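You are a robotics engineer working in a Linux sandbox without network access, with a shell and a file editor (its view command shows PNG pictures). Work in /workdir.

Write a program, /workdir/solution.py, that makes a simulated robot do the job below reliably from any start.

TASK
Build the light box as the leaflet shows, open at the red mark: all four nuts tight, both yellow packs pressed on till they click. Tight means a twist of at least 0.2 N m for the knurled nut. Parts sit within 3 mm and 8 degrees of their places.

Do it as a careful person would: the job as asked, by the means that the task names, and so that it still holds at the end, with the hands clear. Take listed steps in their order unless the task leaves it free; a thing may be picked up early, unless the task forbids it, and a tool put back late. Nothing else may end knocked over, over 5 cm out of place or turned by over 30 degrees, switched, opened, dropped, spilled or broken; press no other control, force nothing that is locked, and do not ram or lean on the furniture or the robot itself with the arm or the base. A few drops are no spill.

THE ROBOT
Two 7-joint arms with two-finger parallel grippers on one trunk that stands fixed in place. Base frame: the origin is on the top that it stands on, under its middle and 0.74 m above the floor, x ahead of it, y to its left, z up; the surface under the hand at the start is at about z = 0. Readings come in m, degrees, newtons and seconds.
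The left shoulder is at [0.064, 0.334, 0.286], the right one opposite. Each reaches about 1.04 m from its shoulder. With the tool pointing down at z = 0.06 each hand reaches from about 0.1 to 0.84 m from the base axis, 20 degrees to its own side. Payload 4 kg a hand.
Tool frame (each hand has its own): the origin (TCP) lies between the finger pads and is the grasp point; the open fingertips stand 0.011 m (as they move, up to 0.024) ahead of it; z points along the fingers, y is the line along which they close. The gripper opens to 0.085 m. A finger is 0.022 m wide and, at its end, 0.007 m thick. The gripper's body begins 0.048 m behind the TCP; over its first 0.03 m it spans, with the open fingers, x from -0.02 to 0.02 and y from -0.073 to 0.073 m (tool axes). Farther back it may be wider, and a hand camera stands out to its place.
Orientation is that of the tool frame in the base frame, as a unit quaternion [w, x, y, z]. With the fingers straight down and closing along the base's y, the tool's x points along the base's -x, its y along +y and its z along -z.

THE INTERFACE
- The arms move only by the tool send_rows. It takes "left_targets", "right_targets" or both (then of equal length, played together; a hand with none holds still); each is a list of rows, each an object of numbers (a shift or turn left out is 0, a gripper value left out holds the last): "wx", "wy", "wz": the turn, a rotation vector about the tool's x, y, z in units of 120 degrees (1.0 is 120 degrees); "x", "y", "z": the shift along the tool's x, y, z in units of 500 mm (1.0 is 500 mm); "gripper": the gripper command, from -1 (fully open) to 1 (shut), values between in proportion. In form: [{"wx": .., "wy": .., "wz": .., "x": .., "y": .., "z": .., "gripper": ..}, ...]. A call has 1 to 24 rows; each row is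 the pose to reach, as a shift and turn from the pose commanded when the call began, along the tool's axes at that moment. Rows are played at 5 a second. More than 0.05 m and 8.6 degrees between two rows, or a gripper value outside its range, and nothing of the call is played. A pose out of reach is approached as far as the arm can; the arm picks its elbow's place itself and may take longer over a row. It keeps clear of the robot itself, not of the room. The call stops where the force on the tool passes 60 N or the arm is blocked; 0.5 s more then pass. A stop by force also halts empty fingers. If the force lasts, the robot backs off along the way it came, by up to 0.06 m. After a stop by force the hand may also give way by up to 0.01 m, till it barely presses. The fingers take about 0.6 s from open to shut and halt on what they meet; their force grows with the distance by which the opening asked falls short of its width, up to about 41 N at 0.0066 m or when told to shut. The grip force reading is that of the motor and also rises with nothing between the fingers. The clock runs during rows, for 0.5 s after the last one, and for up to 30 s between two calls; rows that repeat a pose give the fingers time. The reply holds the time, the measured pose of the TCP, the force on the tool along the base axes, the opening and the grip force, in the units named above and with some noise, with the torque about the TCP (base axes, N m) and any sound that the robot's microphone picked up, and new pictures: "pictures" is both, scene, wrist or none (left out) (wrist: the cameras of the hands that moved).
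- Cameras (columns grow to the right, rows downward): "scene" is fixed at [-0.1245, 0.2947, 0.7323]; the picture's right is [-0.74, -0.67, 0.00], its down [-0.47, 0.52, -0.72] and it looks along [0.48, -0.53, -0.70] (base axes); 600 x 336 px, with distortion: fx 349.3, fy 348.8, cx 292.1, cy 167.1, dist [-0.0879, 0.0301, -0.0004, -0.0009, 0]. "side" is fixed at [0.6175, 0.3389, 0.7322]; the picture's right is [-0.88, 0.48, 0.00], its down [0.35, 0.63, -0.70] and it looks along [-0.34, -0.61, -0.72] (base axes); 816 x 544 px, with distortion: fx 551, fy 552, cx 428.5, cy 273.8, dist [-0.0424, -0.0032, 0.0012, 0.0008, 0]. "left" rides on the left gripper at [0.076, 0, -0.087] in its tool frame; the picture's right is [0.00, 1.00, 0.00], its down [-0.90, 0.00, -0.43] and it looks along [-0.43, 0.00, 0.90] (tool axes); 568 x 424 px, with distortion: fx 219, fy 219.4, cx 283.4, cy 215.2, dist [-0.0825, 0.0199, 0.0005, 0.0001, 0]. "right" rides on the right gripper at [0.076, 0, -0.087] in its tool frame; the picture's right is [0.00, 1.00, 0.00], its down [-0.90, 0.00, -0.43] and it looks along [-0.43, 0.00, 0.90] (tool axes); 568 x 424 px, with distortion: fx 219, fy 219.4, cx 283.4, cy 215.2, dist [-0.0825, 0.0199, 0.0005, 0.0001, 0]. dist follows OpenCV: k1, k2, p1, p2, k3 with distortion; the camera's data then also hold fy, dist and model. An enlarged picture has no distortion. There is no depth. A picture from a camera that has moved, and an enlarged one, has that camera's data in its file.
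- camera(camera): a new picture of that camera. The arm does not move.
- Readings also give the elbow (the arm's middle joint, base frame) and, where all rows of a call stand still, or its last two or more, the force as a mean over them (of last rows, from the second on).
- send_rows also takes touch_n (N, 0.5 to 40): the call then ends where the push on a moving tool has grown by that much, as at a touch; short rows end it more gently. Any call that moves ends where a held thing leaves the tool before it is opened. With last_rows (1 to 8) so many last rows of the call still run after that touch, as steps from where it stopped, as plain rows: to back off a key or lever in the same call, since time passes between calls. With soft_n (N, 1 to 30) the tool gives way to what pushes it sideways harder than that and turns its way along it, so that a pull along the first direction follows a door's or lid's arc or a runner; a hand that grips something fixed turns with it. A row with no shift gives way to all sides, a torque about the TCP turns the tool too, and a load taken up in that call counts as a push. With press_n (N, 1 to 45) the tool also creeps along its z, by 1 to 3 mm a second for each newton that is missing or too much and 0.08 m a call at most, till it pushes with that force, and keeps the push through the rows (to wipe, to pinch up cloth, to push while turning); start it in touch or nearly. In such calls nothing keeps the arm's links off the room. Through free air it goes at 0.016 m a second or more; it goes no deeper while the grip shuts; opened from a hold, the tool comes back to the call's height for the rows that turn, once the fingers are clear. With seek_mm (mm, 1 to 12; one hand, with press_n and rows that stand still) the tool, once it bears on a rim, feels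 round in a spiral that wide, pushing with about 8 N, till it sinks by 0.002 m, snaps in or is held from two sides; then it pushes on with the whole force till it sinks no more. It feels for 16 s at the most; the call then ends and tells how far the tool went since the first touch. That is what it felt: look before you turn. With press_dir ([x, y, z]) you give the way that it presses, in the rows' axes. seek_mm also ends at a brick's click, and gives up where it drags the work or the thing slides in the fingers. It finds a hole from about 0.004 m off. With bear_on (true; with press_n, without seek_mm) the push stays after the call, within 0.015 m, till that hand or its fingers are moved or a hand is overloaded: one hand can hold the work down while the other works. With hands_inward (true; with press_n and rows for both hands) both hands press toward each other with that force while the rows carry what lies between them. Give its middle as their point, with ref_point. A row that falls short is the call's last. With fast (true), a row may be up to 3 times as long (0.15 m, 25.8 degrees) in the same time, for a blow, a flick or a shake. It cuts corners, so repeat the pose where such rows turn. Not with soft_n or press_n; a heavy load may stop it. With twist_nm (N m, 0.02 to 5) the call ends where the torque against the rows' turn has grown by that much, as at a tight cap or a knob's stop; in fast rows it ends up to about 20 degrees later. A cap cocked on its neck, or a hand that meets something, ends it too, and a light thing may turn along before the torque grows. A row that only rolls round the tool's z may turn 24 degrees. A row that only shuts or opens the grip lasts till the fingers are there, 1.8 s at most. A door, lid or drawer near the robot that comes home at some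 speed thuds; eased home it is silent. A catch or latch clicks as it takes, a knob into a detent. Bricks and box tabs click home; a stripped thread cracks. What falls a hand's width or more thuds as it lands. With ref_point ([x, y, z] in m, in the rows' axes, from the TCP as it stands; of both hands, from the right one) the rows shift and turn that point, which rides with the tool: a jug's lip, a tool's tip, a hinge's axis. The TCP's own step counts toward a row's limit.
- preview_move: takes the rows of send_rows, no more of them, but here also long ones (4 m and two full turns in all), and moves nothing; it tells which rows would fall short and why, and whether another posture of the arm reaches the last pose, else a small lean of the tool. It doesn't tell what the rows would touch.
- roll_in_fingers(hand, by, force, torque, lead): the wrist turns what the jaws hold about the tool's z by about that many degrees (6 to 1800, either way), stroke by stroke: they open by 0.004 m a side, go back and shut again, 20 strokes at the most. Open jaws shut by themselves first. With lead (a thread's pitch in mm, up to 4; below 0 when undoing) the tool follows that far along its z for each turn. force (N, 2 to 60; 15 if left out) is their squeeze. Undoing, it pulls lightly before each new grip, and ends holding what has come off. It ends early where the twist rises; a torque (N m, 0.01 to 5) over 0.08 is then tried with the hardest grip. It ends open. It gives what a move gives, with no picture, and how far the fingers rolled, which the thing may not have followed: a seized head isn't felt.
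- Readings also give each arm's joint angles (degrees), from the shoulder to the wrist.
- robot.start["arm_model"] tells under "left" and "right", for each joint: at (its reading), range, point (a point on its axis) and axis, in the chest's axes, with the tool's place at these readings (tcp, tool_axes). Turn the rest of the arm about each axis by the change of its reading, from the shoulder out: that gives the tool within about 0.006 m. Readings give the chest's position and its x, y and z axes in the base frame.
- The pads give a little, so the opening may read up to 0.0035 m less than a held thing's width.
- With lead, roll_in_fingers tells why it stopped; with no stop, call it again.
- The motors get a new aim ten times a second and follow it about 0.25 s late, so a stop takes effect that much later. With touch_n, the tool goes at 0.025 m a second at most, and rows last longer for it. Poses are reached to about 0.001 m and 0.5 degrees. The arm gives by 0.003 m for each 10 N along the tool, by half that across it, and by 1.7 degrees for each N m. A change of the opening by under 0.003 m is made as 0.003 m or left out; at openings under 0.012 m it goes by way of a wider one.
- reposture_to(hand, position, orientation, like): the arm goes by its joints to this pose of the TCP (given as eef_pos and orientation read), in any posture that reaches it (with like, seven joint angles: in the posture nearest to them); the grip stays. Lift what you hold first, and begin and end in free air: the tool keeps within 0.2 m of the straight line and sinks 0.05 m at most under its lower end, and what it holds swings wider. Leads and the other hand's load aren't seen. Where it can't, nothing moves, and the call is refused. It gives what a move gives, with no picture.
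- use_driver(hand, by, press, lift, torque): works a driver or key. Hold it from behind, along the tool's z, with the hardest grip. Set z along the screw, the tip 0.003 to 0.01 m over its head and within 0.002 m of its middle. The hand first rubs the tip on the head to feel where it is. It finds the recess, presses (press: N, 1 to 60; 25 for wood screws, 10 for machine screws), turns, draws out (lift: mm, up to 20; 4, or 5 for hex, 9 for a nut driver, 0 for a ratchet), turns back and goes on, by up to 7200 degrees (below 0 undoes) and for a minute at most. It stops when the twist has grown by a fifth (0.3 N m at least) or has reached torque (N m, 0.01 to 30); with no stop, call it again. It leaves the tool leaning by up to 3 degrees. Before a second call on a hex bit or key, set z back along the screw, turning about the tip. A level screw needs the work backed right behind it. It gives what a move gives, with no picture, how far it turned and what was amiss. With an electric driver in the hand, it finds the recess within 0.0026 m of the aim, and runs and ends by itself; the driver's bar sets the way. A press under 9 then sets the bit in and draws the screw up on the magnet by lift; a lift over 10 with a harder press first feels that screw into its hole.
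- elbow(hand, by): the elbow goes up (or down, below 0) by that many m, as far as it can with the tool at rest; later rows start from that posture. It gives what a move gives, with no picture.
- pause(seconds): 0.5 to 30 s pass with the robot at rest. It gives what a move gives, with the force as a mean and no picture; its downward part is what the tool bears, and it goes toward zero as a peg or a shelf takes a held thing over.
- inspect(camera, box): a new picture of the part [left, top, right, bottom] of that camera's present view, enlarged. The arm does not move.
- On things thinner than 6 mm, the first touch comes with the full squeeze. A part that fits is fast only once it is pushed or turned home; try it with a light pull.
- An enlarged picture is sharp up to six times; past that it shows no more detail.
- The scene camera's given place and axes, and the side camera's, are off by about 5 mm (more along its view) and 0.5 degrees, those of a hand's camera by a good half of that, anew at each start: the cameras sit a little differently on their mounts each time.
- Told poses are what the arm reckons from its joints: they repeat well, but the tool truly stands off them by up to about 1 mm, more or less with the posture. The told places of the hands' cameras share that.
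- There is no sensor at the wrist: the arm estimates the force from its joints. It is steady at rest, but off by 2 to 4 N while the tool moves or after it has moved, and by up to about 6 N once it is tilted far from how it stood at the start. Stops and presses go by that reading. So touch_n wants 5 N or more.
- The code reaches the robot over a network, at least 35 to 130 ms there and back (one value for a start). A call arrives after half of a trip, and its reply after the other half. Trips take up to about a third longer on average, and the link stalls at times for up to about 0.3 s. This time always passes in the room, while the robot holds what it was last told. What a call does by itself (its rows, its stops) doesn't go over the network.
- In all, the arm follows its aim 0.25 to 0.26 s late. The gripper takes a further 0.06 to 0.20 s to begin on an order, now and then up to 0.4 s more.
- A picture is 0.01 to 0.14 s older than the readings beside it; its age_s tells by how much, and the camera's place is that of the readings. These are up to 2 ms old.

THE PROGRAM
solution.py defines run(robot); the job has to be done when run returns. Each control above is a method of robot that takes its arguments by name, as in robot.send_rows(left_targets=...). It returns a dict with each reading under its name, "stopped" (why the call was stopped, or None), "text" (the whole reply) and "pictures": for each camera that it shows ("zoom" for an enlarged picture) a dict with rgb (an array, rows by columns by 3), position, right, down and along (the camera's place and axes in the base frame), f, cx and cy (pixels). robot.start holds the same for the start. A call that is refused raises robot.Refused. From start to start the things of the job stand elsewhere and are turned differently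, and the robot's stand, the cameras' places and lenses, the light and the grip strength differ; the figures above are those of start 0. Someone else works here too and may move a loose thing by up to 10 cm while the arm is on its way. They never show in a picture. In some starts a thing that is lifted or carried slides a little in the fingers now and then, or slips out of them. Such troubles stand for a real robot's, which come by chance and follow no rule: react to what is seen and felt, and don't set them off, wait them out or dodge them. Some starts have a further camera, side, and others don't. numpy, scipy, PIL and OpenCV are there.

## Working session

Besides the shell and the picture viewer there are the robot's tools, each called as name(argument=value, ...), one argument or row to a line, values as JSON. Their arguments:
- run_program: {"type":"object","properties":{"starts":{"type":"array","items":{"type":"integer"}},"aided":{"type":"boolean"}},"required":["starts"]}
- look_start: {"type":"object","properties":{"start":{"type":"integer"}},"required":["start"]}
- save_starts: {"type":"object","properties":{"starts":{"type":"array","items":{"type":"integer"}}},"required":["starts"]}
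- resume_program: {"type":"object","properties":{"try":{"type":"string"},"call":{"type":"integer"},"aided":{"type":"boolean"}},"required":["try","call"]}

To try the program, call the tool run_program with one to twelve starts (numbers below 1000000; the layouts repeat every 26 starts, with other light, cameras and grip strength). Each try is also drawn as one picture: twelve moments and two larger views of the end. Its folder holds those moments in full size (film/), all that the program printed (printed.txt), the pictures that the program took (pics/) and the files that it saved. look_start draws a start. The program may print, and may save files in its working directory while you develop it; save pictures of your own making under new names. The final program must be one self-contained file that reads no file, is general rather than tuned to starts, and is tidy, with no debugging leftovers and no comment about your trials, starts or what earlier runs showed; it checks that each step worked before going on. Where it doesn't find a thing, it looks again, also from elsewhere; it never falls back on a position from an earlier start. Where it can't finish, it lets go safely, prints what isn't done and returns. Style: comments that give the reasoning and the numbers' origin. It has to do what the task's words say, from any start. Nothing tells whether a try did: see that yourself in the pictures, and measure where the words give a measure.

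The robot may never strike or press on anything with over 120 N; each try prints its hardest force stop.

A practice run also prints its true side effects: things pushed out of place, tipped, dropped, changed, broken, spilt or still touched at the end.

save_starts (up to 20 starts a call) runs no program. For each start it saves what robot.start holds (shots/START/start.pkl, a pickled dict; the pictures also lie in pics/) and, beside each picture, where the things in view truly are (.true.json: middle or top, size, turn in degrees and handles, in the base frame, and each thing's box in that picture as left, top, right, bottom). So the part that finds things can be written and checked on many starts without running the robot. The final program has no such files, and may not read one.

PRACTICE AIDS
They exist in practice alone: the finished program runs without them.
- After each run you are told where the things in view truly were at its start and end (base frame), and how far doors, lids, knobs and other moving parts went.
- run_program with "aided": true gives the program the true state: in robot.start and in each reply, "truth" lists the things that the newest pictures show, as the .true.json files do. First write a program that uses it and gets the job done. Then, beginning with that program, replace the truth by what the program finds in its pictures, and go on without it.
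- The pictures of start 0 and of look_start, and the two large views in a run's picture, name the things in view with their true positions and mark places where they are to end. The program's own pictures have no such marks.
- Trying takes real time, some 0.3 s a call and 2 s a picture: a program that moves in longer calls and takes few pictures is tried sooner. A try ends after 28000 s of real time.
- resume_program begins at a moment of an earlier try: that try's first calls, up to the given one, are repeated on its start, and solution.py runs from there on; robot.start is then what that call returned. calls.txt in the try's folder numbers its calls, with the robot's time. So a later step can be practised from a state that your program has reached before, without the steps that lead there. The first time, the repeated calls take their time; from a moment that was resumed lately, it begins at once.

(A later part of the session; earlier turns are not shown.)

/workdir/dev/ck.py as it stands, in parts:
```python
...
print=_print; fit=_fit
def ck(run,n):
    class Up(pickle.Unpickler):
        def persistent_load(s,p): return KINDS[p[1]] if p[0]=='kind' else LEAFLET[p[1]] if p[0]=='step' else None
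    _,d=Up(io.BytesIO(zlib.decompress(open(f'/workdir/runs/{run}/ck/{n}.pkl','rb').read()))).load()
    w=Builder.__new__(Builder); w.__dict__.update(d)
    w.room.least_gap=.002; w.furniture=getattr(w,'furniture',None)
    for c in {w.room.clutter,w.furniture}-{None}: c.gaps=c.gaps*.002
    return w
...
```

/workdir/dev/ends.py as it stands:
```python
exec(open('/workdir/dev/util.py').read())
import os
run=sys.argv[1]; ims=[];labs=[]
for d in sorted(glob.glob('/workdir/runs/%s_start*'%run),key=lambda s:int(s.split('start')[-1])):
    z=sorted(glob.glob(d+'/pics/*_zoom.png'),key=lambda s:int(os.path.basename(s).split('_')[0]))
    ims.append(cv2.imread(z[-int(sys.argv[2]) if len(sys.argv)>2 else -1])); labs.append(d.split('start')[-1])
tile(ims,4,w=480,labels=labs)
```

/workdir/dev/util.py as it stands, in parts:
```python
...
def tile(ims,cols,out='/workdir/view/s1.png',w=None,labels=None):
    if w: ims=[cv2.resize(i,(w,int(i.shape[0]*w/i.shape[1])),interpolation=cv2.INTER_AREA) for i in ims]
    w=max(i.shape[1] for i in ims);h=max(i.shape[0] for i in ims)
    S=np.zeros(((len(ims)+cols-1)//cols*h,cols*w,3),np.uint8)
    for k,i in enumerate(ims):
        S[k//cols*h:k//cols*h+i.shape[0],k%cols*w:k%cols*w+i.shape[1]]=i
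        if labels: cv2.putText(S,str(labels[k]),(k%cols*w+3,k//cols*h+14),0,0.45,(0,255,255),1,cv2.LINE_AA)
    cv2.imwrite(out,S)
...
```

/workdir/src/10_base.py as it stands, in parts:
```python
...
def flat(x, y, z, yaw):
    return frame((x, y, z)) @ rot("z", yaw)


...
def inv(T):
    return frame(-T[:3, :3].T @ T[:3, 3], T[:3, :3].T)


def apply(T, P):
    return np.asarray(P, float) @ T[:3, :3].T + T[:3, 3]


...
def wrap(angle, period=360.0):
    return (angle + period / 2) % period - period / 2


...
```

run_program(
  starts=[73,74,75,76,77,78,79,80,81,82,83,84],
)

```text
start 73: the program ran to its end; ended at 1748 s after 538 calls; force stops 0; side effects: none; picture: runs/053_start73/film.png
truly, at the start (base frame, m): light box base middle [0.433, -0.185, 0.078], turned -87.0 degrees; grooved post middle [0.484, -0.353, 0.065], turned -96.0 degrees; grooved post middle [0.476, -0.422, 0.065], turned -96.0 degrees; grooved post middle [0.42, -0.346, 0.065], turned -96.0 degrees; grooved post middle [0.413, -0.415, 0.065], turned -96.0 degrees; diffuser panel middle [0.409, 0.056, 0.059], turned -79.0 degrees; diffuser panel middle [0.449, 0.063, 0.059], turned -79.0 degrees; backdrop panel middle [0.488, 0.071, 0.059], turned -79.0 degrees; sample puck middle [0.112, -0.235, 0.012], turned 80.0 degrees; top rail middle [0.261, 0.037, 0.016], turned -100.0 degrees; light bar middle [0.221, -0.16, 0.02], turned -90.0 degrees; top rail middle [0.316, 0.027, 0.016], turned -100.0 degrees; light bar middle [0.174, 0.078, 0.008], turned 87.0 degrees; knurled nut middle [0.225, -0.394, 0.008], turned -49.0 degrees; knurled nut middle [0.213, -0.313, 0.008], turned 171.0 degrees; knurled nut middle [0.286, -0.363, 0.008], turned -74.0 degrees
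truly, at the end (base frame, m): light box base middle [0.433, -0.185, 0.078], turned -88.0 degrees; grooved post middle [0.495, -0.092, 0.069], turned -87.0 degrees; grooved post middle [0.372, -0.278, 0.069], turned -88.0 degrees; grooved post middle [0.364, -0.098, 0.069], turned -88.0 degrees; grooved post middle [0.502, -0.272, 0.069], turned -87.0 degrees; diffuser panel middle [0.429, -0.095, 0.068], turned -177.0 degrees; diffuser panel middle [0.437, -0.275, 0.068], turned -178.0 degrees; backdrop panel middle [0.499, -0.182, 0.068], turned -88.0 degrees; sample puck middle [0.433, -0.185, 0.02], turned 112.0 degrees; top rail middle [0.437, -0.275, 0.128], turned -178.0 degrees; light bar middle [0.369, -0.188, 0.14], turned -87.0 degrees; top rail middle [0.43, -0.096, 0.128], turned -178.0 degrees; light bar middle [0.498, -0.182, 0.14], turned 92.0 degrees; knurled nut middle [0.502, -0.272, 0.152], turned 28.0 degrees; knurled nut middle [0.494, -0.092, 0.152], turned -137.0 degrees; knurled nut middle [0.372, -0.277, 0.152], turned 10.0 degrees
the light box is built

start 74: the program ran to its end; ended at 1787 s after 568 calls; force stops 0; side effects: none; picture: runs/053_start74/film.png
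truly, at the start (base frame, m): light box base middle [0.433, -0.025, 0.078], turned -92.0 degrees; grooved post middle [0.467, -0.178, 0.065], turned -82.0 degrees; grooved post middle [0.476, -0.248, 0.065], turned -82.0 degrees; grooved post middle [0.403, -0.187, 0.065], turned -82.0 degrees; grooved post middle [0.413, -0.256, 0.065], turned -82.0 degrees; diffuser panel middle [0.411, 0.223, 0.059], turned -97.0 degrees; diffuser panel middle [0.451, 0.219, 0.059], turned -97.0 degrees; backdrop panel middle [0.491, 0.214, 0.059], turned -97.0 degrees; sample puck middle [0.339, -0.357, 0.012], turned -90.0 degrees; top rail middle [0.271, 0.212, 0.016], turned -100.0 degrees; light bar middle [0.22, -0.008, 0.02], turned -80.0 degrees; top rail middle [0.326, 0.202, 0.016], turned -100.0 degrees; light bar middle [0.273, 0.002, 0.02], turned -80.0 degrees; knurled nut middle [0.112, -0.203, 0.008], turned -49.0 degrees; knurled nut middle [0.145, -0.285, 0.008], turned -73.0 degrees; knurled nut middle [0.26, -0.189, 0.008], turned 34.0 degrees
truly, at the end (base frame, m): light box base middle [0.432, -0.025, 0.078], turned -92.0 degrees; grooved post middle [0.501, 0.063, 0.069], turned -2.0 degrees; grooved post middle [0.371, 0.067, 0.069], turned -2.0 degrees; grooved post middle [0.494, -0.117, 0.069], turned -2.0 degrees; grooved post middle [0.364, -0.113, 0.069], turned -92.0 degrees; diffuser panel middle [0.436, 0.065, 0.068], turned 178.0 degrees; diffuser panel middle [0.429, -0.115, 0.068], turned 178.0 degrees; backdrop panel middle [0.497, -0.028, 0.068], turned 88.0 degrees; sample puck middle [0.432, -0.025, 0.02], turned -91.0 degrees; top rail middle [0.429, -0.115, 0.128], turned 178.0 degrees; light bar middle [0.497, -0.027, 0.14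], turned -92.0 degrees; top rail middle [0.436, 0.065, 0.128], turned 178.0 degrees; light bar middle [0.368, -0.024, 0.14], turned -92.0 degrees; knurled nut middle [0.494, -0.117, 0.152], turned -60.0 degrees; knurled nut middle [0.5, 0.062, 0.152], turned -33.0 degrees; knurled nut middle [0.364, -0.113, 0.152], turned 38.0 degrees
nut: the nut isn't where it was
the light box is built

start 75: the program ran to its end; ended at 1746 s after 568 calls; force stops 0; side effects: none; picture: runs/053_start75/film.png
truly, at the start (base frame, m): light box base middle [0.415, -0.015, 0.078], turned -85.0 degrees; grooved post middle [0.492, -0.198, 0.065], turned -109.0 degrees; grooved post middle [0.469, -0.264, 0.065], turned -109.0 degrees; grooved post middle [0.432, -0.177, 0.065], turned -109.0 degrees; grooved post middle [0.409, -0.243, 0.065], turned -109.0 degrees; diffuser panel middle [0.379, 0.234, 0.059], turned -97.0 degrees; diffuser panel middle [0.418, 0.229, 0.059], turned -97.0 degrees; backdrop panel middle [0.458, 0.224, 0.059], turned -97.0 degrees; sample puck middle [0.432, -0.348, 0.012], turned -62.0 degrees; top rail middle [0.235, 0.208, 0.016], turned -84.0 degrees; light bar middle [0.185, 0.007, 0.02], turned -101.0 degrees; top rail middle [0.291, 0.215, 0.016], turned -84.0 degrees; light bar middle [0.238, -0.003, 0.02], turned -101.0 degrees; knurled nut middle [0.096, -0.081, 0.008], turned 95.0 degrees; knurled nut middle [0.128, -0.243, 0.008], turned 45.0 degrees; knurled nut middle [0.283, -0.165, 0.008], turned -36.0 degrees
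truly, at the end (base frame, m): light box base middle [0.415, -0.015, 0.078], turned -85.0 degrees; grooved post middle [0.473, 0.08, 0.069], turned -174.0 degrees; grooved post middle [0.343, 0.069, 0.069], turned 4.0 degrees; grooved post middle [0.488, -0.1, 0.069], turned -85.0 degrees; grooved post middle [0.358, -0.111, 0.069], turned -85.0 degrees; diffuser panel middle [0.408, 0.074, 0.068], turned -176.0 degrees; diffuser panel middle [0.423, -0.105, 0.068], turned -175.0 degrees; backdrop panel middle [0.481, -0.009, 0.068], turned -85.0 degrees; sample puck middle [0.415, -0.015, 0.02], turned -37.0 degrees; top rail middle [0.423, -0.105, 0.128], turned -176.0 degrees; light bar middle [0.48, -0.01, 0.14], turned -85.0 degrees; top rail middle [0.408, 0.074, 0.128], turned -176.0 degrees; light bar middle [0.35, -0.021, 0.14], turned -85.0 degrees; knurled nut middle [0.472, 0.08, 0.152], turned -177.0 degrees; knurled nut middle [0.487, -0.1, 0.152], turned 32.0 degrees; knurled nut middle [0.343, 0.069, 0.152], turned 28.0 degrees
puck: the part slipped out of the jaws
the light box is built

start 76: the program ran to its end; ended at 2233 s after 734 calls; force stops 0; side effects: none; picture: runs/053_start76/film.png
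truly, at the start (base frame, m): light box base middle [0.414, -0.325, 0.078], turned -96.0 degrees; grooved post middle [0.475, -0.53, 0.065], turned -95.0 degrees; grooved post middle [0.469, -0.6, 0.065], turned -95.0 degrees; grooved post middle [0.411, -0.525, 0.065], turned -95.0 degrees; grooved post middle [0.405, -0.594, 0.065], turned -95.0 degrees; diffuser panel middle [0.376, -0.094, 0.059], turned -88.0 degrees; diffuser panel middle [0.416, -0.092, 0.059], turned -88.0 degrees; backdrop panel middle [0.456, -0.091, 0.059], turned -88.0 degrees; sample puck middle [0.43, -0.672, 0.012], turned -143.0 degrees; top rail middle [0.253, -0.108, 0.016], turned -78.0 degrees; light bar middle [0.156, -0.151, 0.008], turned -106.0 degrees; top rail middle [0.307, -0.097, 0.016], turned -78.0 degrees; light bar middle [0.156, -0.532, 0.008], turned -173.0 degrees; knurled nut middle [0.306, -0.567, 0.008], turned 42.0 degrees; knurled nut middle [0.224, -0.65, 0.008], turned 129.0 degrees; knurled nut middle [0.182, -0.44, 0.008], turned -95.0 degrees
truly, at the end (base frame, m): light box base middle [0.414, -0.325, 0.078], turned -96.0 degrees; grooved post middle [0.359, -0.229, 0.069], turned -96.0 degrees; grooved post middle [0.469, -0.421, 0.069], turned -96.0 degrees; grooved post middle [0.34, -0.408, 0.069], turned -97.0 degrees; grooved post middle [0.489, -0.243, 0.069], turned -95.0 degrees; diffuser panel middle [0.424, -0.235, 0.068], turned 174.0 degrees; diffuser panel middle [0.405, -0.415, 0.068], turned 174.0 degrees; backdrop panel middle [0.48, -0.332, 0.068], turned 84.0 degrees; sample puck middle [0.414, -0.325, 0.02], turned -135.0 degrees; top rail middle [0.405, -0.415, 0.128], turned 174.0 degrees; light bar middle [0.479, -0.333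, 0.14], turned -96.0 degrees; top rail middle [0.424, -0.236, 0.128], turned 174.0 degrees; light bar middle [0.35, -0.318, 0.14], turned -96.0 degrees; knurled nut middle [0.359, -0.228, 0.152], turned 144.0 degrees; knurled nut middle [0.34, -0.407, 0.152], turned 5.0 degrees; knurled nut middle [0.469, -0.422, 0.152], turned -174.0 degrees
light bar: the part slipped out of the jaws
nut: the part slipped out of the jaws
the light box is built

start 77: the program ran to its end; ended at 1926 s after 619 calls; force stops 0; side effects: none; picture: runs/053_start77/film.png
truly, at the start (base frame, m): light box base middle [0.412, -0.296, 0.078], turned -89.0 degrees; grooved post middle [0.469, -0.497, 0.065], turned -85.0 degrees; grooved post middle [0.474, -0.567, 0.065], turned -85.0 degrees; grooved post middle [0.405, -0.502, 0.065], turned -85.0 degrees; grooved post middle [0.411, -0.572, 0.065], turned -85.0 degrees; diffuser panel middle [0.402, -0.036, 0.059], turned -107.0 degrees; diffuser panel middle [0.44, -0.047, 0.059], turned -107.0 degrees; backdrop panel middle [0.478, -0.058, 0.059], turned -107.0 degrees; sample puck middle [0.617, -0.558, 0.012], turned -149.0 degrees; top rail middle [0.245, -0.061, 0.016], turned -95.0 degrees; light bar middle [0.183, -0.25, 0.02], turned -87.0 degrees; top rail middle [0.301, -0.066, 0.016], turned -95.0 degrees; light bar middle [0.169, -0.003, 0.008], turned 101.0 degrees; knurled nut middle [0.291, -0.349, 0.008], turned 83.0 degrees; knurled nut middle [0.264, -0.511, 0.008], turned 56.0 degrees; knurled nut middle [0.263, -0.416, 0.008], turned 129.0 degrees
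truly, at the end (base frame, m): light box base middle [0.412, -0.296, 0.078], turned -89.0 degrees; grooved post middle [0.345, -0.208, 0.069], turned -88.0 degrees; grooved post middle [0.479, -0.385, 0.069], turned -89.0 degrees; grooved post middle [0.349, -0.388, 0.069], turned -89.0 degrees; grooved post middle [0.475, -0.204, 0.069], turned -89.0 degrees; diffuser panel middle [0.41, -0.206, 0.068], turned -179.0 degrees; diffuser panel middle [0.414, -0.387, 0.068], turned -178.0 degrees; backdrop panel middle [0.478, -0.295, 0.068], turned -89.0 degrees; sample puck middle [0.412, -0.296, 0.02], turned -87.0 degrees; top rail middle [0.413, -0.387, 0.128], turned -179.0 degrees; light bar middle [0.347, -0.297, 0.14], turned -89.0 degrees; top rail middle [0.41, -0.206, 0.128], turned -179.0 degrees; light bar middle [0.478, -0.296, 0.14], turned 91.0 degrees; knurled nut middle [0.475, -0.205, 0.152], turned -108.0 degrees; knurled nut middle [0.345, -0.208, 0.152], turned 169.0 degrees; knurled nut middle [0.35, -0.387, 0.152], turned 50.0 degrees
nut: the hand can't get at the nut
nut: the hand can't get at the nut
nut: the hand can't get at the nut
the light box is built

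start 78: the program ran to its end; ended at 1806 s after 567 calls; force stops 0; side effects: none; picture: runs/053_start78/film.png
truly, at the start (base frame, m): light box base middle [0.426, -0.219, 0.078], turned -93.0 degrees; grooved post middle [0.486, -0.456, 0.065], turned -92.0 degrees; grooved post middle [0.484, -0.526, 0.065], turned -92.0 degrees; grooved post middle [0.422, -0.454, 0.065], turned -92.0 degrees; grooved post middle [0.42, -0.524, 0.065], turned -92.0 degrees; diffuser panel middle [0.4, 0.035, 0.059], turned -78.0 degrees; diffuser panel middle [0.439, 0.043, 0.059], turned -78.0 degrees; backdrop panel middle [0.478, 0.052, 0.059], turned -78.0 degrees; sample puck middle [0.318, -0.583, 0.012], turned -4.0 degrees; top rail middle [0.232, 0.046, 0.016], turned -82.0 degrees; light bar middle [0.152, -0.117, 0.008], turned 86.0 degrees; top rail middle [0.287, 0.054, 0.016], turned -82.0 degrees; light bar middle [0.298, -0.238, 0.02], turned -91.0 degrees; knurled nut middle [0.207, -0.362, 0.008], turned 105.0 degrees; knurled nut middle [0.248, -0.434, 0.008], turned 54.0 degrees; knurled nut middle [0.269, -0.382, 0.008], turned 88.0 degrees
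truly, at the end (base frame, m): light box base middle [0.426, -0.219, 0.078], turned -93.0 degrees; grooved post middle [0.367, -0.126, 0.069], turned -93.0 degrees; grooved post middle [0.486, -0.313, 0.069], turned -93.0 degrees; grooved post middle [0.355, -0.306, 0.069], turned -94.0 degrees; grooved post middle [0.496, -0.133, 0.069], turned -93.0 degrees; diffuser panel middle [0.432, -0.129, 0.068], turned 176.0 degrees; diffuser panel middle [0.421, -0.31, 0.068], turned 177.0 degrees; backdrop panel middle [0.492, -0.224, 0.068], turned 87.0 degrees; sample puck middle [0.426, -0.22, 0.02], turned -37.0 degrees; top rail middle [0.421, -0.31, 0.128], turned 177.0 degrees; light bar middle [0.362, -0.216, 0.14], turned 87.0 degrees; top rail middle [0.432, -0.129, 0.128], turned 176.0 degrees; light bar middle [0.491, -0.223, 0.14], turned -94.0 degrees; knurled nut middle [0.496, -0.133, 0.152], turned -176.0 degrees; knurled nut middle [0.356, -0.305, 0.152], turned 145.0 degrees; knurled nut middle [0.485, -0.313, 0.152], turned 166.0 degrees
light bar: the light bar isn't where it was
the light box is built

start 79: the program ran to its end; ended at 1756 s after 538 calls; force stops 0; side effects: none; picture: runs/053_start79/film.png
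truly, at the start (base frame, m): light box base middle [0.414, -0.236, 0.078], turned -87.0 degrees; grooved post middle [0.472, -0.42, 0.065], turned -90.0 degrees; grooved post middle [0.472, -0.49, 0.065], turned -90.0 degrees; grooved post middle [0.408, -0.42, 0.065], turned -90.0 degrees; grooved post middle [0.408, -0.49, 0.065], turned -90.0 degrees; diffuser panel middle [0.416, 0.013, 0.059], turned -86.0 degrees; diffuser panel middle [0.456, 0.015, 0.059], turned -86.0 degrees; backdrop panel middle [0.496, 0.018, 0.059], turned -86.0 degrees; sample puck middle [0.598, -0.515, 0.012], turned -166.0 degrees; top rail middle [0.253, 0.055, 0.016], turned -90.0 degrees; light bar middle [0.212, -0.214, 0.02], turned -69.0 degrees; top rail middle [0.309, 0.054, 0.016], turned -90.0 degrees; light bar middle [0.263, -0.195, 0.02], turned -69.0 degrees; knurled nut middle [0.143, -0.374, 0.008], turned 174.0 degrees; knurled nut middle [0.196, -0.423, 0.008], turned -49.0 degrees; knurled nut middle [0.255, -0.363, 0.008], turned -104.0 degrees
truly, at the end (base frame, m): light box base middle [0.413, -0.237, 0.078], turned -87.0 degrees; grooved post middle [0.345, -0.15, 0.069], turned -87.0 degrees; grooved post middle [0.483, -0.324, 0.069], turned -88.0 degrees; grooved post middle [0.353, -0.33, 0.069], turned -88.0 degrees; grooved post middle [0.475, -0.143, 0.069], turned -87.0 degrees; diffuser panel middle [0.41, -0.146, 0.068], turned -177.0 degrees; diffuser panel middle [0.418, -0.326, 0.068], turned -177.0 degrees; backdrop panel middle [0.479, -0.233, 0.068], turned -87.0 degrees; sample puck middle [0.413, -0.237, 0.02], turned -88.0 degrees; top rail middle [0.417, -0.327, 0.128], turned -177.0 degrees; light bar middle [0.478, -0.234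, 0.14], turned -87.0 degrees; top rail middle [0.409, -0.147, 0.128], turned -178.0 degrees; light bar middle [0.349, -0.239, 0.14], turned -88.0 degrees; knurled nut middle [0.474, -0.144, 0.152], turned -91.0 degrees; knurled nut middle [0.353, -0.33, 0.152], turned -135.0 degrees; knurled nut middle [0.344, -0.15, 0.152], turned -9.0 degrees
the light box is built

start 80: the program ran to its end; ended at 1802 s after 553 calls; force stops 0; side effects: none; picture: runs/053_start80/film.png
truly, at the start (base frame, m): light box base middle [0.424, -0.24, 0.078], turned 84.0 degrees; grooved post middle [0.492, -0.413, 0.065], turned -103.0 degrees; grooved post middle [0.477, -0.481, 0.065], turned -103.0 degrees; grooved post middle [0.43, -0.399, 0.065], turned -103.0 degrees; grooved post middle [0.414, -0.467, 0.065], turned -103.0 degrees; diffuser panel middle [0.388, 0.0, 0.059], turned -87.0 degrees; diffuser panel middle [0.428, 0.002, 0.059], turned -87.0 degrees; backdrop panel middle [0.468, 0.004, 0.059], turned -87.0 degrees; sample puck middle [0.346, -0.577, 0.012], turned -131.0 degrees; top rail middle [0.258, 0.006, 0.016], turned -97.0 degrees; light bar middle [0.171, -0.139, 0.008], turned 81.0 degrees; top rail middle [0.314, -0.001, 0.016], turned -97.0 degrees; light bar middle [0.154, -0.452, 0.008], turned -81.0 degrees; knurled nut middle [0.288, -0.359, 0.008], turned -35.0 degrees; knurled nut middle [0.221, -0.394, 0.008], turned 129.0 degrees; knurled nut middle [0.274, -0.414, 0.008], turned 87.0 degrees
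truly, at the end (base frame, m): light box base middle [0.424, -0.241, 0.078], turned 84.0 degrees; grooved post middle [0.35, -0.324, 0.069], turned 174.0 degrees; grooved post middle [0.498, -0.158, 0.069], turned -96.0 degrees; grooved post middle [0.479, -0.337, 0.069], turned -96.0 degrees; grooved post middle [0.369, -0.145, 0.069], turned -95.0 degrees; diffuser panel middle [0.415, -0.33, 0.068], turned 174.0 degrees; diffuser panel middle [0.434, -0.151, 0.068], turned 174.0 degrees; backdrop panel middle [0.359, -0.235, 0.068], turned -96.0 degrees; sample puck middle [0.424, -0.241, 0.02], turned 118.0 degrees; top rail middle [0.434, -0.151, 0.128], turned 174.0 degrees; light bar middle [0.36, -0.234, 0.14], turned 84.0 degrees; top rail middle [0.415, -0.33, 0.128], turned 174.0 degrees; light bar middle [0.488, -0.247, 0.14], turned 84.0 degrees; knurled nut middle [0.35, -0.323, 0.152], turned 88.0 degrees; knurled nut middle [0.369, -0.144, 0.152], turned -163.0 degrees; knurled nut middle [0.498, -0.158, 0.152], turned 156.0 degrees
the light box is built

start 81: the program ran to its end; ended at 2047 s after 682 calls; force stops 0; side effects: none; picture: runs/053_start81/film.png
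truly, at the start (base frame, m): light box base middle [0.42, -0.216, 0.078], turned 90.0 degrees; grooved post middle [0.488, -0.448, 0.065], turned -95.0 degrees; grooved post middle [0.482, -0.518, 0.065], turned -95.0 degrees; grooved post middle [0.424, -0.442, 0.065], turned -95.0 degrees; grooved post middle [0.418, -0.512, 0.065], turned -95.0 degrees; diffuser panel middle [0.403, 0.031, 0.059], turned -102.0 degrees; diffuser panel middle [0.442, 0.022, 0.059], turned -102.0 degrees; backdrop panel middle [0.481, 0.014, 0.059], turned -102.0 degrees; sample puck middle [0.28, -0.591, 0.012], turned 50.0 degrees; top rail middle [0.218, 0.016, 0.016], turned -129.0 degrees; light bar middle [0.243, -0.234, 0.02], turned -86.0 degrees; top rail middle [0.261, -0.02, 0.016], turned -129.0 degrees; light bar middle [0.145, -0.285, 0.008], turned 88.0 degrees; knurled nut middle [0.257, -0.495, 0.008], turned 3.0 degrees; knurled nut middle [0.433, -0.37, 0.008], turned -154.0 degrees; knurled nut middle [0.258, -0.395, 0.008], turned -167.0 degrees
truly, at the end (base frame, m): light box base middle [0.42, -0.217, 0.078], turned 91.0 degrees; grooved post middle [0.486, -0.306, 0.069], turned -89.0 degrees; grooved post middle [0.354, -0.127, 0.069], turned -89.0 degrees; grooved post middle [0.484, -0.126, 0.069], turned 0.0 degrees; grooved post middle [0.355, -0.307, 0.069], turned -90.0 degrees; diffuser panel middle [0.42, -0.307, 0.068], turned -180.0 degrees; diffuser panel middle [0.419, -0.126, 0.068], turned -180.0 degrees; backdrop panel middle [0.355, -0.217, 0.068], turned -90.0 degrees; sample puck middle [0.419, -0.217, 0.02], turned 81.0 degrees; top rail middle [0.421, -0.307, 0.128], turned -179.0 degrees; light bar middle [0.356, -0.218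, 0.14], turned -90.0 degrees; top rail middle [0.419, -0.126, 0.128], turned -180.0 degrees; light bar middle [0.485, -0.217, 0.14], turned 90.0 degrees; knurled nut middle [0.356, -0.307, 0.152], turned -153.0 degrees; knurled nut middle [0.484, -0.126, 0.152], turned 94.0 degrees; knurled nut middle [0.354, -0.127, 0.152], turned -14.0 degrees
nut: the nut isn't where it was
pack: the part slipped out of the jaws
pack: the part slipped out of the jaws
the light box is built

start 82: the program ran to its end; ended at 2272 s after 701 calls; force stops 0; side effects: none; picture: runs/053_start82/film.png
truly, at the start (base frame, m): light box base middle [0.358, -0.296, 0.078], turned -87.0 degrees; grooved post middle [0.431, -0.448, 0.065], turned -75.0 degrees; grooved post middle [0.449, -0.516, 0.065], turned -75.0 degrees; grooved post middle [0.369, -0.465, 0.065], turned -75.0 degrees; grooved post middle [0.388, -0.533, 0.065], turned -75.0 degrees; diffuser panel middle [0.36, -0.064, 0.059], turned -79.0 degrees; diffuser panel middle [0.399, -0.057, 0.059], turned -79.0 degrees; backdrop panel middle [0.438, -0.049, 0.059], turned -79.0 degrees; sample puck middle [0.307, -0.627, 0.012], turned 115.0 degrees; top rail middle [0.191, 0.002, 0.016], turned -130.0 degrees; light bar middle [0.164, -0.272, 0.02], turned -79.0 degrees; top rail middle [0.234, -0.033, 0.016], turned -130.0 degrees; light bar middle [0.217, -0.261, 0.02], turned -79.0 degrees; knurled nut middle [0.058, -0.481, 0.008], turned 103.0 degrees; knurled nut middle [0.175, -0.424, 0.008], turned -73.0 degrees; knurled nut middle [0.239, -0.433, 0.008], turned -107.0 degrees
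truly, at the end (base frame, m): light box base middle [0.356, -0.297, 0.078], turned -88.0 degrees; grooved post middle [0.418, -0.205, 0.069], turned 2.0 degrees; grooved post middle [0.288, -0.209, 0.069], turned -88.0 degrees; grooved post middle [0.293, -0.389, 0.069], turned -89.0 degrees; grooved post middle [0.424, -0.385, 0.069], turned 2.0 degrees; diffuser panel middle [0.353, -0.208, 0.068], turned -179.0 degrees; diffuser panel middle [0.359, -0.387, 0.068], turned -178.0 degrees; backdrop panel middle [0.421, -0.295, 0.068], turned -88.0 degrees; sample puck middle [0.356, -0.297, 0.02], turned 27.0 degrees; top rail middle [0.353, -0.207, 0.128], turned -179.0 degrees; light bar middle [0.422, -0.296, 0.14], turned -88.0 degrees; top rail middle [0.358, -0.387, 0.128], turned -178.0 degrees; light bar middle [0.291, -0.299, 0.14], turned -88.0 degrees; knurled nut middle [0.418, -0.205, 0.152], turned 6.0 degrees; knurled nut middle [0.424, -0.385, 0.152], turned -144.0 degrees; knurled nut middle [0.294, -0.389, 0.152], turned -119.0 degrees
rail: the part slipped out of the jaws
light bar: the part slipped out of the jaws
nut: the part slipped out of the jaws
nut: the part slipped out of the jaws
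the light box is built

start 83: the program ran to its end; ended at 1662 s after 539 calls; force stops 0; side effects: none; picture: runs/053_start83/film.png
truly, at the start (base frame, m): light box base middle [0.427, -0.018, 0.078], turned -88.0 degrees; grooved post middle [0.476, -0.183, 0.065], turned -90.0 degrees; grooved post middle [0.477, -0.253, 0.065], turned -90.0 degrees; grooved post middle [0.412, -0.184, 0.065], turned -90.0 degrees; grooved post middle [0.413, -0.254, 0.065], turned -90.0 degrees; diffuser panel middle [0.413, 0.227, 0.059], turned -98.0 degrees; diffuser panel middle [0.453, 0.222, 0.059], turned -98.0 degrees; backdrop panel middle [0.492, 0.217, 0.059], turned -98.0 degrees; sample puck middle [0.404, -0.333, 0.012], turned -99.0 degrees; top rail middle [0.21, 0.194, 0.016], turned -79.0 degrees; light bar middle [0.218, -0.017, 0.02], turned -92.0 degrees; top rail middle [0.265, 0.205, 0.016], turned -79.0 degrees; light bar middle [0.272, -0.019, 0.02], turned -92.0 degrees; knurled nut middle [0.104, -0.197, 0.008], turned 103.0 degrees; knurled nut middle [0.292, -0.371, 0.008], turned 7.0 degrees; knurled nut middle [0.295, -0.207, 0.008], turned -95.0 degrees
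truly, at the end (base frame, m): light box base middle [0.427, -0.017, 0.078], turned -88.0 degrees; grooved post middle [0.489, 0.074, 0.069], turned -87.0 degrees; grooved post middle [0.359, 0.07, 0.069], turned 1.0 degrees; grooved post middle [0.495, -0.106, 0.069], turned 1.0 degrees; grooved post middle [0.365, -0.109, 0.069], turned -89.0 degrees; diffuser panel middle [0.424, 0.072, 0.068], turned -179.0 degrees; diffuser panel middle [0.429, -0.107, 0.068], turned -179.0 degrees; backdrop panel middle [0.492, -0.016, 0.068], turned 92.0 degrees; sample puck middle [0.426, -0.018, 0.02], turned -22.0 degrees; top rail middle [0.429, -0.108, 0.128], turned -179.0 degrees; light bar middle [0.492, -0.016, 0.14], turned -88.0 degrees; top rail middle [0.424, 0.072, 0.128], turned -178.0 degrees; light bar middle [0.362, -0.019, 0.14], turned -88.0 degrees; knurled nut middle [0.489, 0.074, 0.152], turned 92.0 degrees; knurled nut middle [0.364, -0.109, 0.152], turned 19.0 degrees; knurled nut middle [0.359, 0.071, 0.152], turned -56.0 degrees
the light box is built

start 84: the program ran to its end; ended at 1683 s after 537 calls; force stops 0; side effects: none; picture: runs/053_start84/film.png
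truly, at the start (base frame, m): light box base middle [0.424, -0.13, 0.078], turned -94.0 degrees; grooved post middle [0.5, -0.298, 0.065], turned -92.0 degrees; grooved post middle [0.497, -0.368, 0.065], turned -92.0 degrees; grooved post middle [0.436, -0.295, 0.065], turned -92.0 degrees; grooved post middle [0.433, -0.365, 0.065], turned -92.0 degrees; diffuser panel middle [0.406, 0.107, 0.059], turned -99.0 degrees; diffuser panel middle [0.446, 0.101, 0.059], turned -99.0 degrees; backdrop panel middle [0.486, 0.095, 0.059], turned -99.0 degrees; sample puck middle [0.43, -0.468, 0.012], turned 145.0 degrees; top rail middle [0.196, 0.091, 0.016], turned -52.0 degrees; light bar middle [0.234, -0.106, 0.02], turned -94.0 degrees; top rail middle [0.241, 0.125, 0.016], turned -52.0 degrees; light bar middle [0.14, -0.165, 0.008], turned -116.0 degrees; knurled nut middle [0.287, -0.218, 0.008], turned 164.0 degrees; knurled nut middle [0.121, -0.406, 0.008], turned -94.0 degrees; knurled nut middle [0.234, -0.254, 0.008], turned -31.0 degrees
truly, at the end (base frame, m): light box base middle [0.424, -0.13, 0.078], turned -95.0 degrees; grooved post middle [0.496, -0.046, 0.069], turned 175.0 degrees; grooved post middle [0.367, -0.035, 0.069], turned -5.0 degrees; grooved post middle [0.481, -0.225, 0.069], turned -95.0 degrees; grooved post middle [0.351, -0.215, 0.069], turned -95.0 degrees; diffuser panel middle [0.432, -0.04, 0.068], turned 175.0 degrees; diffuser panel middle [0.417, -0.22, 0.068], turned 175.0 degrees; backdrop panel middle [0.489, -0.136, 0.068], turned -95.0 degrees; sample puck middle [0.424, -0.13, 0.02], turned 141.0 degrees; top rail middle [0.415, -0.22, 0.128], turned 175.0 degrees; light bar middle [0.489, -0.135, 0.14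], turned -95.0 degrees; top rail middle [0.431, -0.04, 0.128], turned 175.0 degrees; light bar middle [0.359, -0.125, 0.14], turned -95.0 degrees; knurled nut middle [0.481, -0.225, 0.152], turned 105.0 degrees; knurled nut middle [0.496, -0.046, 0.152], turned -30.0 degrees; knurled nut middle [0.351, -0.214, 0.152], turned -33.0 degrees
the light box is built
```

```bash
cd /workdir; python3 dev/ends.py 053; cp view/s1.png view/s2.png; cat > /tmp/v.py <<'E'
exec(open('/workdir/dev/util.py').read())
ims=[];L=[]
for s in range(73,85):
    im=cv2.imread(f'/workdir/runs/053_start{s}/film.png'); f=sorted(glob.glob(f'/workdir/runs/053_start{s}/film/*.png'))[-1]
    ims.append(cv2.imread(f)); L.append(s)
tile(ims,3,w=600,labels=L)
E
python3 /tmp/v.py
```

```text
(no output)
```

View /workdir/view/s2.png

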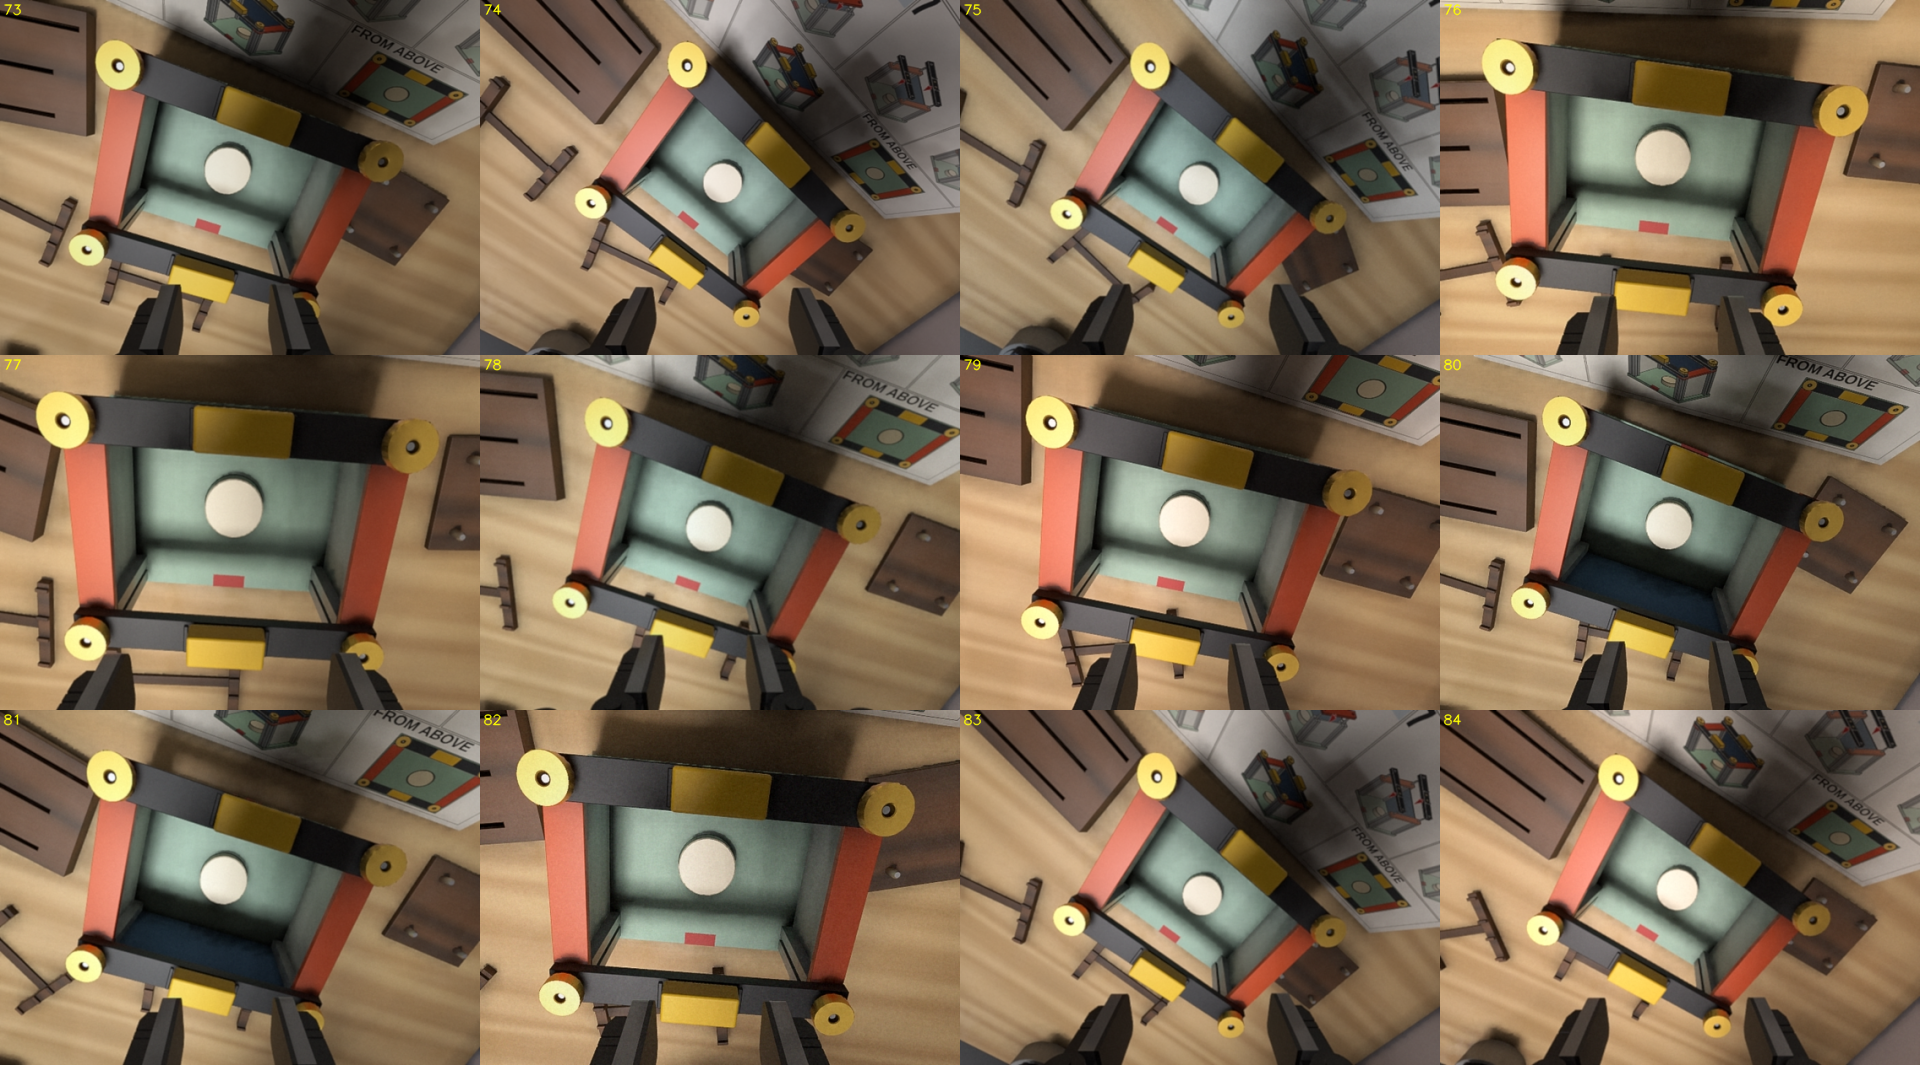

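View /workdir/view/s1.png

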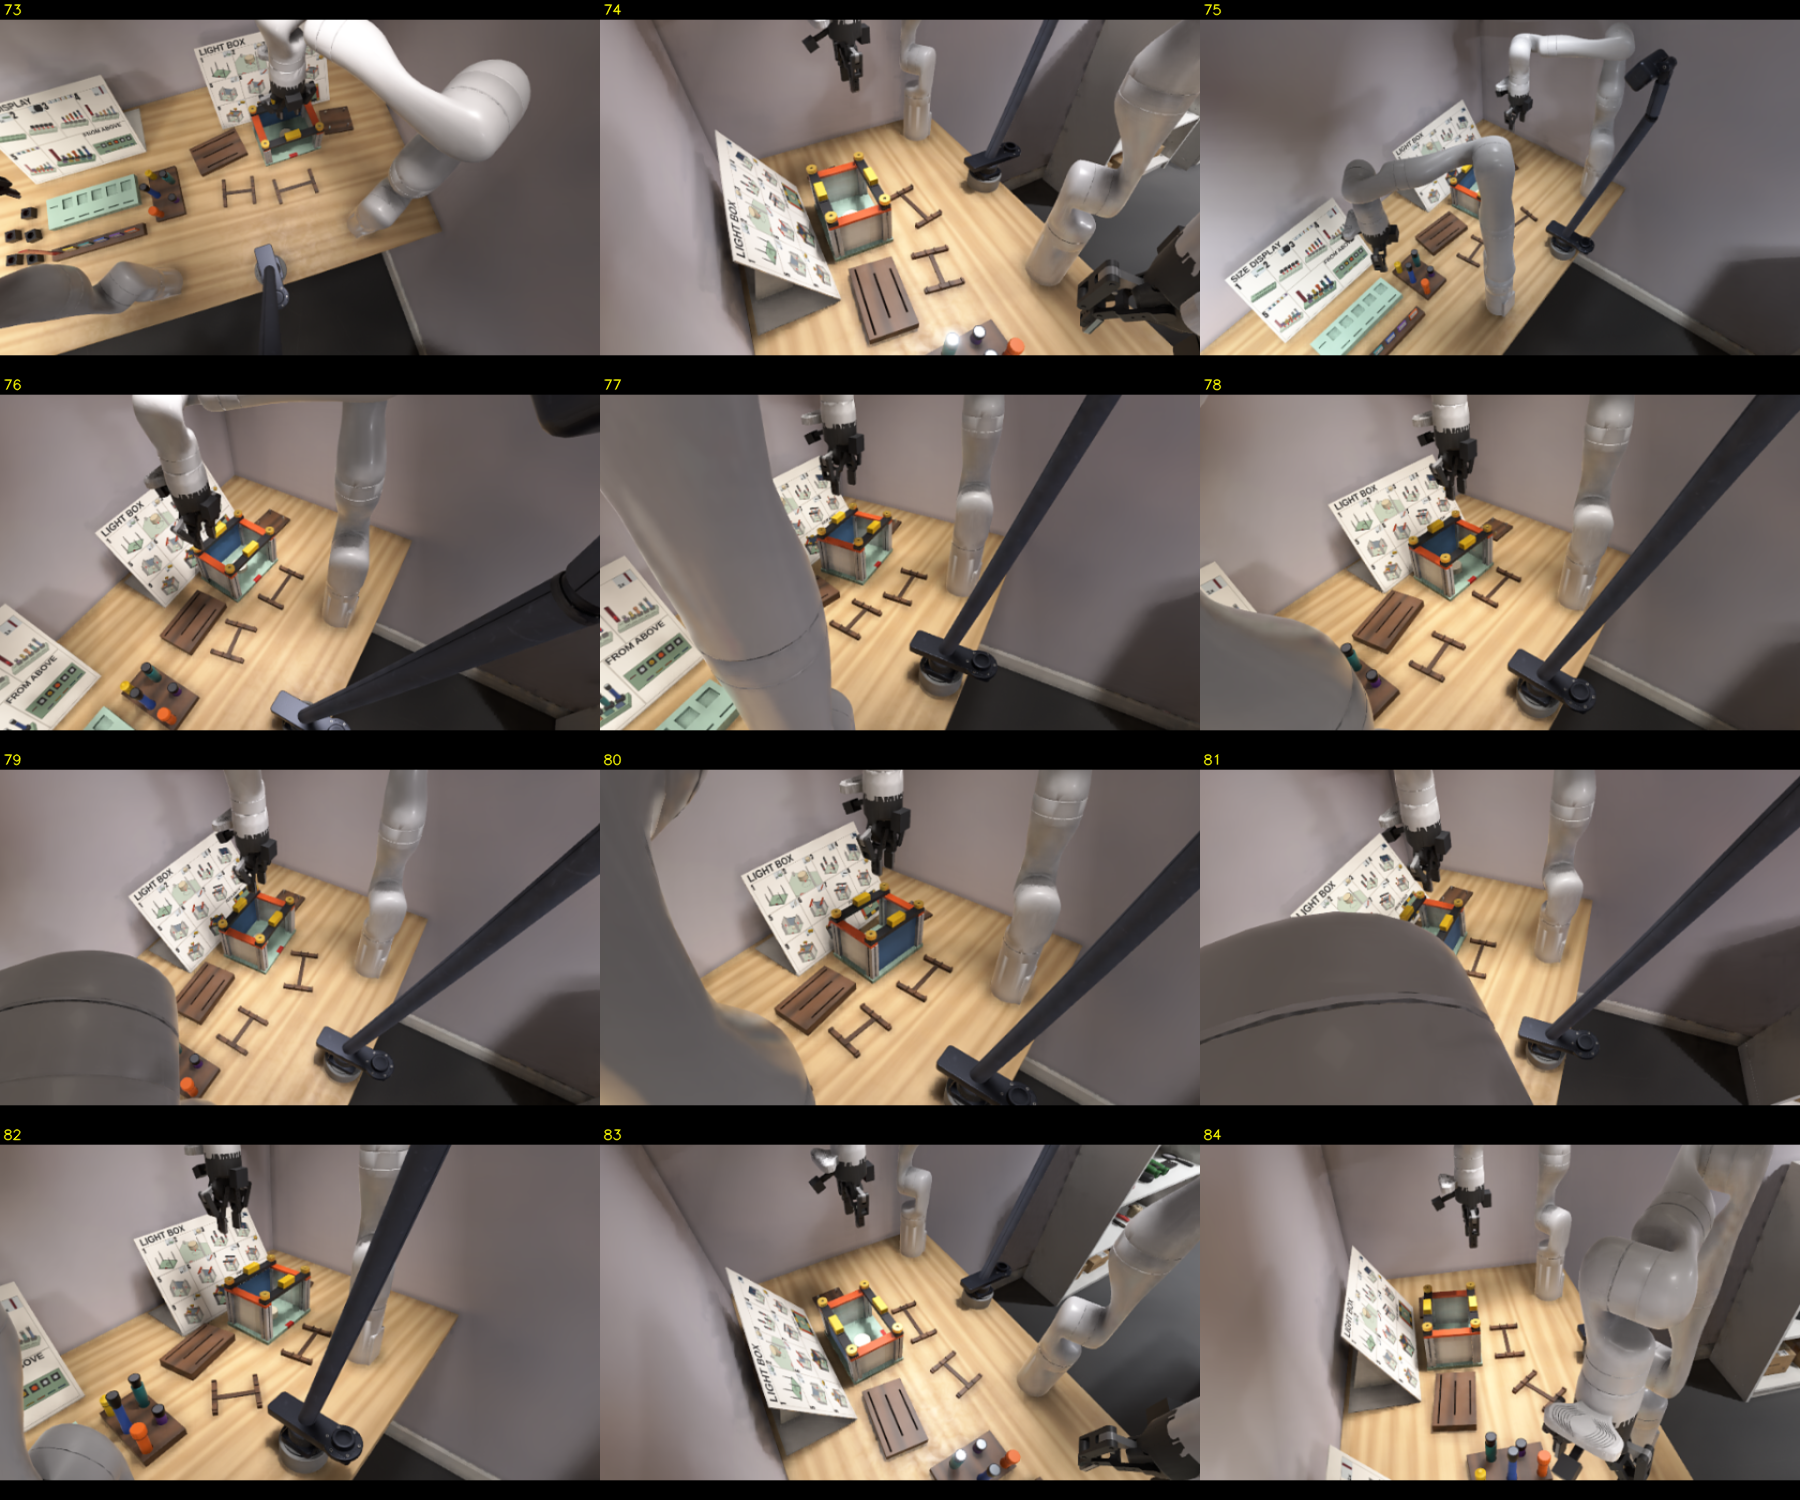

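```bash
cd /workdir; cat > /tmp/a.py <<'E'
exec(open('/workdir/dev/ck.py').read())
import re
seen={}
for f in sorted(glob.glob('/workdir/runs/0[34]*/log.txt')):
    s=int(f.split('start')[-1].split('/')[0])%26
    l=next((l for l in open(f) if l.startswith('SURVEY')),None)
    if not l or l.count('nut[')!=4 or l.count('pack[')!=2 or l.count('post[')!=4: continue
    b=[float(x) for x in re.match(r'SURVEY base \[(\S+) (\S+) \S+ (\S+)°',l).groups()]; B=flat(b[0]/1e3,b[1]/1e3,0,wrap(b[2]+90,180)-90)
    o=[]
    for k,x,y in re.findall(r'(nut|pack)\[(\S+) (\S+)',l):
        p=apply(inv(B),[float(x)/1e3,float(y)/1e3,0]); d=np.linalg.norm(np.maximum(np.abs(p[:2])-[.105,.08],0))
        if d<.075: o.append('%s %.0f (%.0f,%.0f)'%(k,d*1e3,p[0]*1e3,p[1]*1e3))
    seen[s]=o
for s in sorted(seen): print(s,seen[s])
E
OMP_NUM_THREADS=1 python3 /tmp/a.py; cat dev/t_cov2.py
```

```text
0 ['pack 56 (161,54)']
1 ['pack 57 (161,-90)']
2 ['nut 50 (133,-122)']
3 ['pack 52 (157,-41)', 'nut 48 (153,14)']
4 ['pack 45 (150,-67)', 'nut 53 (131,-126)']
5 []
6 ['nut 49 (97,-129)']
7 []
8 []
9 []
10 []
11 ['pack 59 (164,-82)']
12 []
13 []
14 ['pack 70 (175,-47)']
15 []
16 ['pack 65 (170,50)']
17 ['pack 68 (156,-126)']
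18 ['pack 71 (173,-100)']
19 []
20 ['nut 60 (143,-127)']
21 ['pack 47 (150,-93)']
22 ['pack 52 (154,-97)']
23 ['pack 53 (157,-88)', 'nut 72 (138,-144)']
24 ['pack 67 (172,-39)']
25 ['nut 73 (117,-151)', 'nut 43 (51,-123)']
# t_cov2.py KIND[/stance] N part : share of plausible resting places at which the hand can take a dropped part
exec(open('/workdir/dev/ck.py').read())
say=lambda *a:None
if os.environ.get('PATCH'): exec(open(os.environ['PATCH']).read())
kind=KINDS[sys.argv[1]]; N=int(sys.argv[2]); part=int(sys.argv[3]); runs=sorted(glob.glob('runs/036_start*')+glob.glob('runs/034_start*'))[part::2]
bad=n=0; t0=time.time(); fails=[]
for run in runs:
    cks=[l.split()[1] for l in open(run+'/log.txt') if l.startswith('CHECKPOINT') and ' STEP ' in l and l.strip().endswith(kind.name)]
    if not cks: continue
    w=ck(run[5:],int(cks[0])); room=w.room; room.bumps=[]; room.least_gap=-.003; rng=np.random.default_rng(int(run.split('start')[1]))
    own=[t for t in room.loose if t.kind.name==kind.name]; loose=list(room.loose)
    spots=room.free_spots(kind,room.base[:3,3],3) if own else []
    for i in range(N*bool(own)):
        o=own[i%len(own)]; room.loose=[t for t in loose if t is not o]
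        while True:
            p=o.middle[:2]+(room.base[:2,3]-o.middle[:2])*rng.random()*(rng.random()<.3)+rng.normal(0,.045,2)
            T=flat(*p,0,rng.uniform(0,360)); O=np.vstack([kind.outline*k for k in np.linspace(0,1,7)]); P=apply(T,np.c_[O,O[:,0]*0+.006])
            g={'wall':P[:,1].min()-room.wall+.004,'col':np.linalg.norm(P[:,:2]-SHOULDER[:2],axis=1).min()-.047,'mast':min(s.distance(P).min() for s in room.fixed[1:]),'rear':p[0]+.05,'clutter':room.clutter.distance(P).min()+.004}
            for t in room.loose+[Thing(BASE,room.base)]: g[t.kind.name]=min(g.get(t.kind.name,1),t.kind.body.distance(apply(inv(upright(t.pose)),P)*[1,1,0]+UP*t.kind.height/2).min() if 0 else min(s.distance(apply(inv(upright(t.pose)),P)*[1,1,0]+UP*.004).min() for s in t.kind.shape.solids))
            if min(g.values())>.001: break
        t=Thing(kind,T); room.loose.append(t); n+=1
        ok=TRY(room,t,spots) if 'TRY' in globals() else room.plan(t,spots,kind,range(-45,46,15) if kind.length>2*max(kind.width,kind.height) else (0,))[1]
        if not ok:
            bad+=1; fails.append((run[5:],int(cks[0]),loose.index(o),T)); print('  ',run[5:],short(T),*['%s %.0f'%(k,v*1e3) for k,v in sorted(g.items(),key=lambda x:x[1])[:3] if v<.06],flush=True)
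print(sys.argv[1],'bad',bad,'of',n,'%.0fs'%(time.time()-t0)); pickle.dump(fails,open(f'/tmp/fails_{sys.argv[1].replace("/","")}_{part}.pkl','wb'))
```

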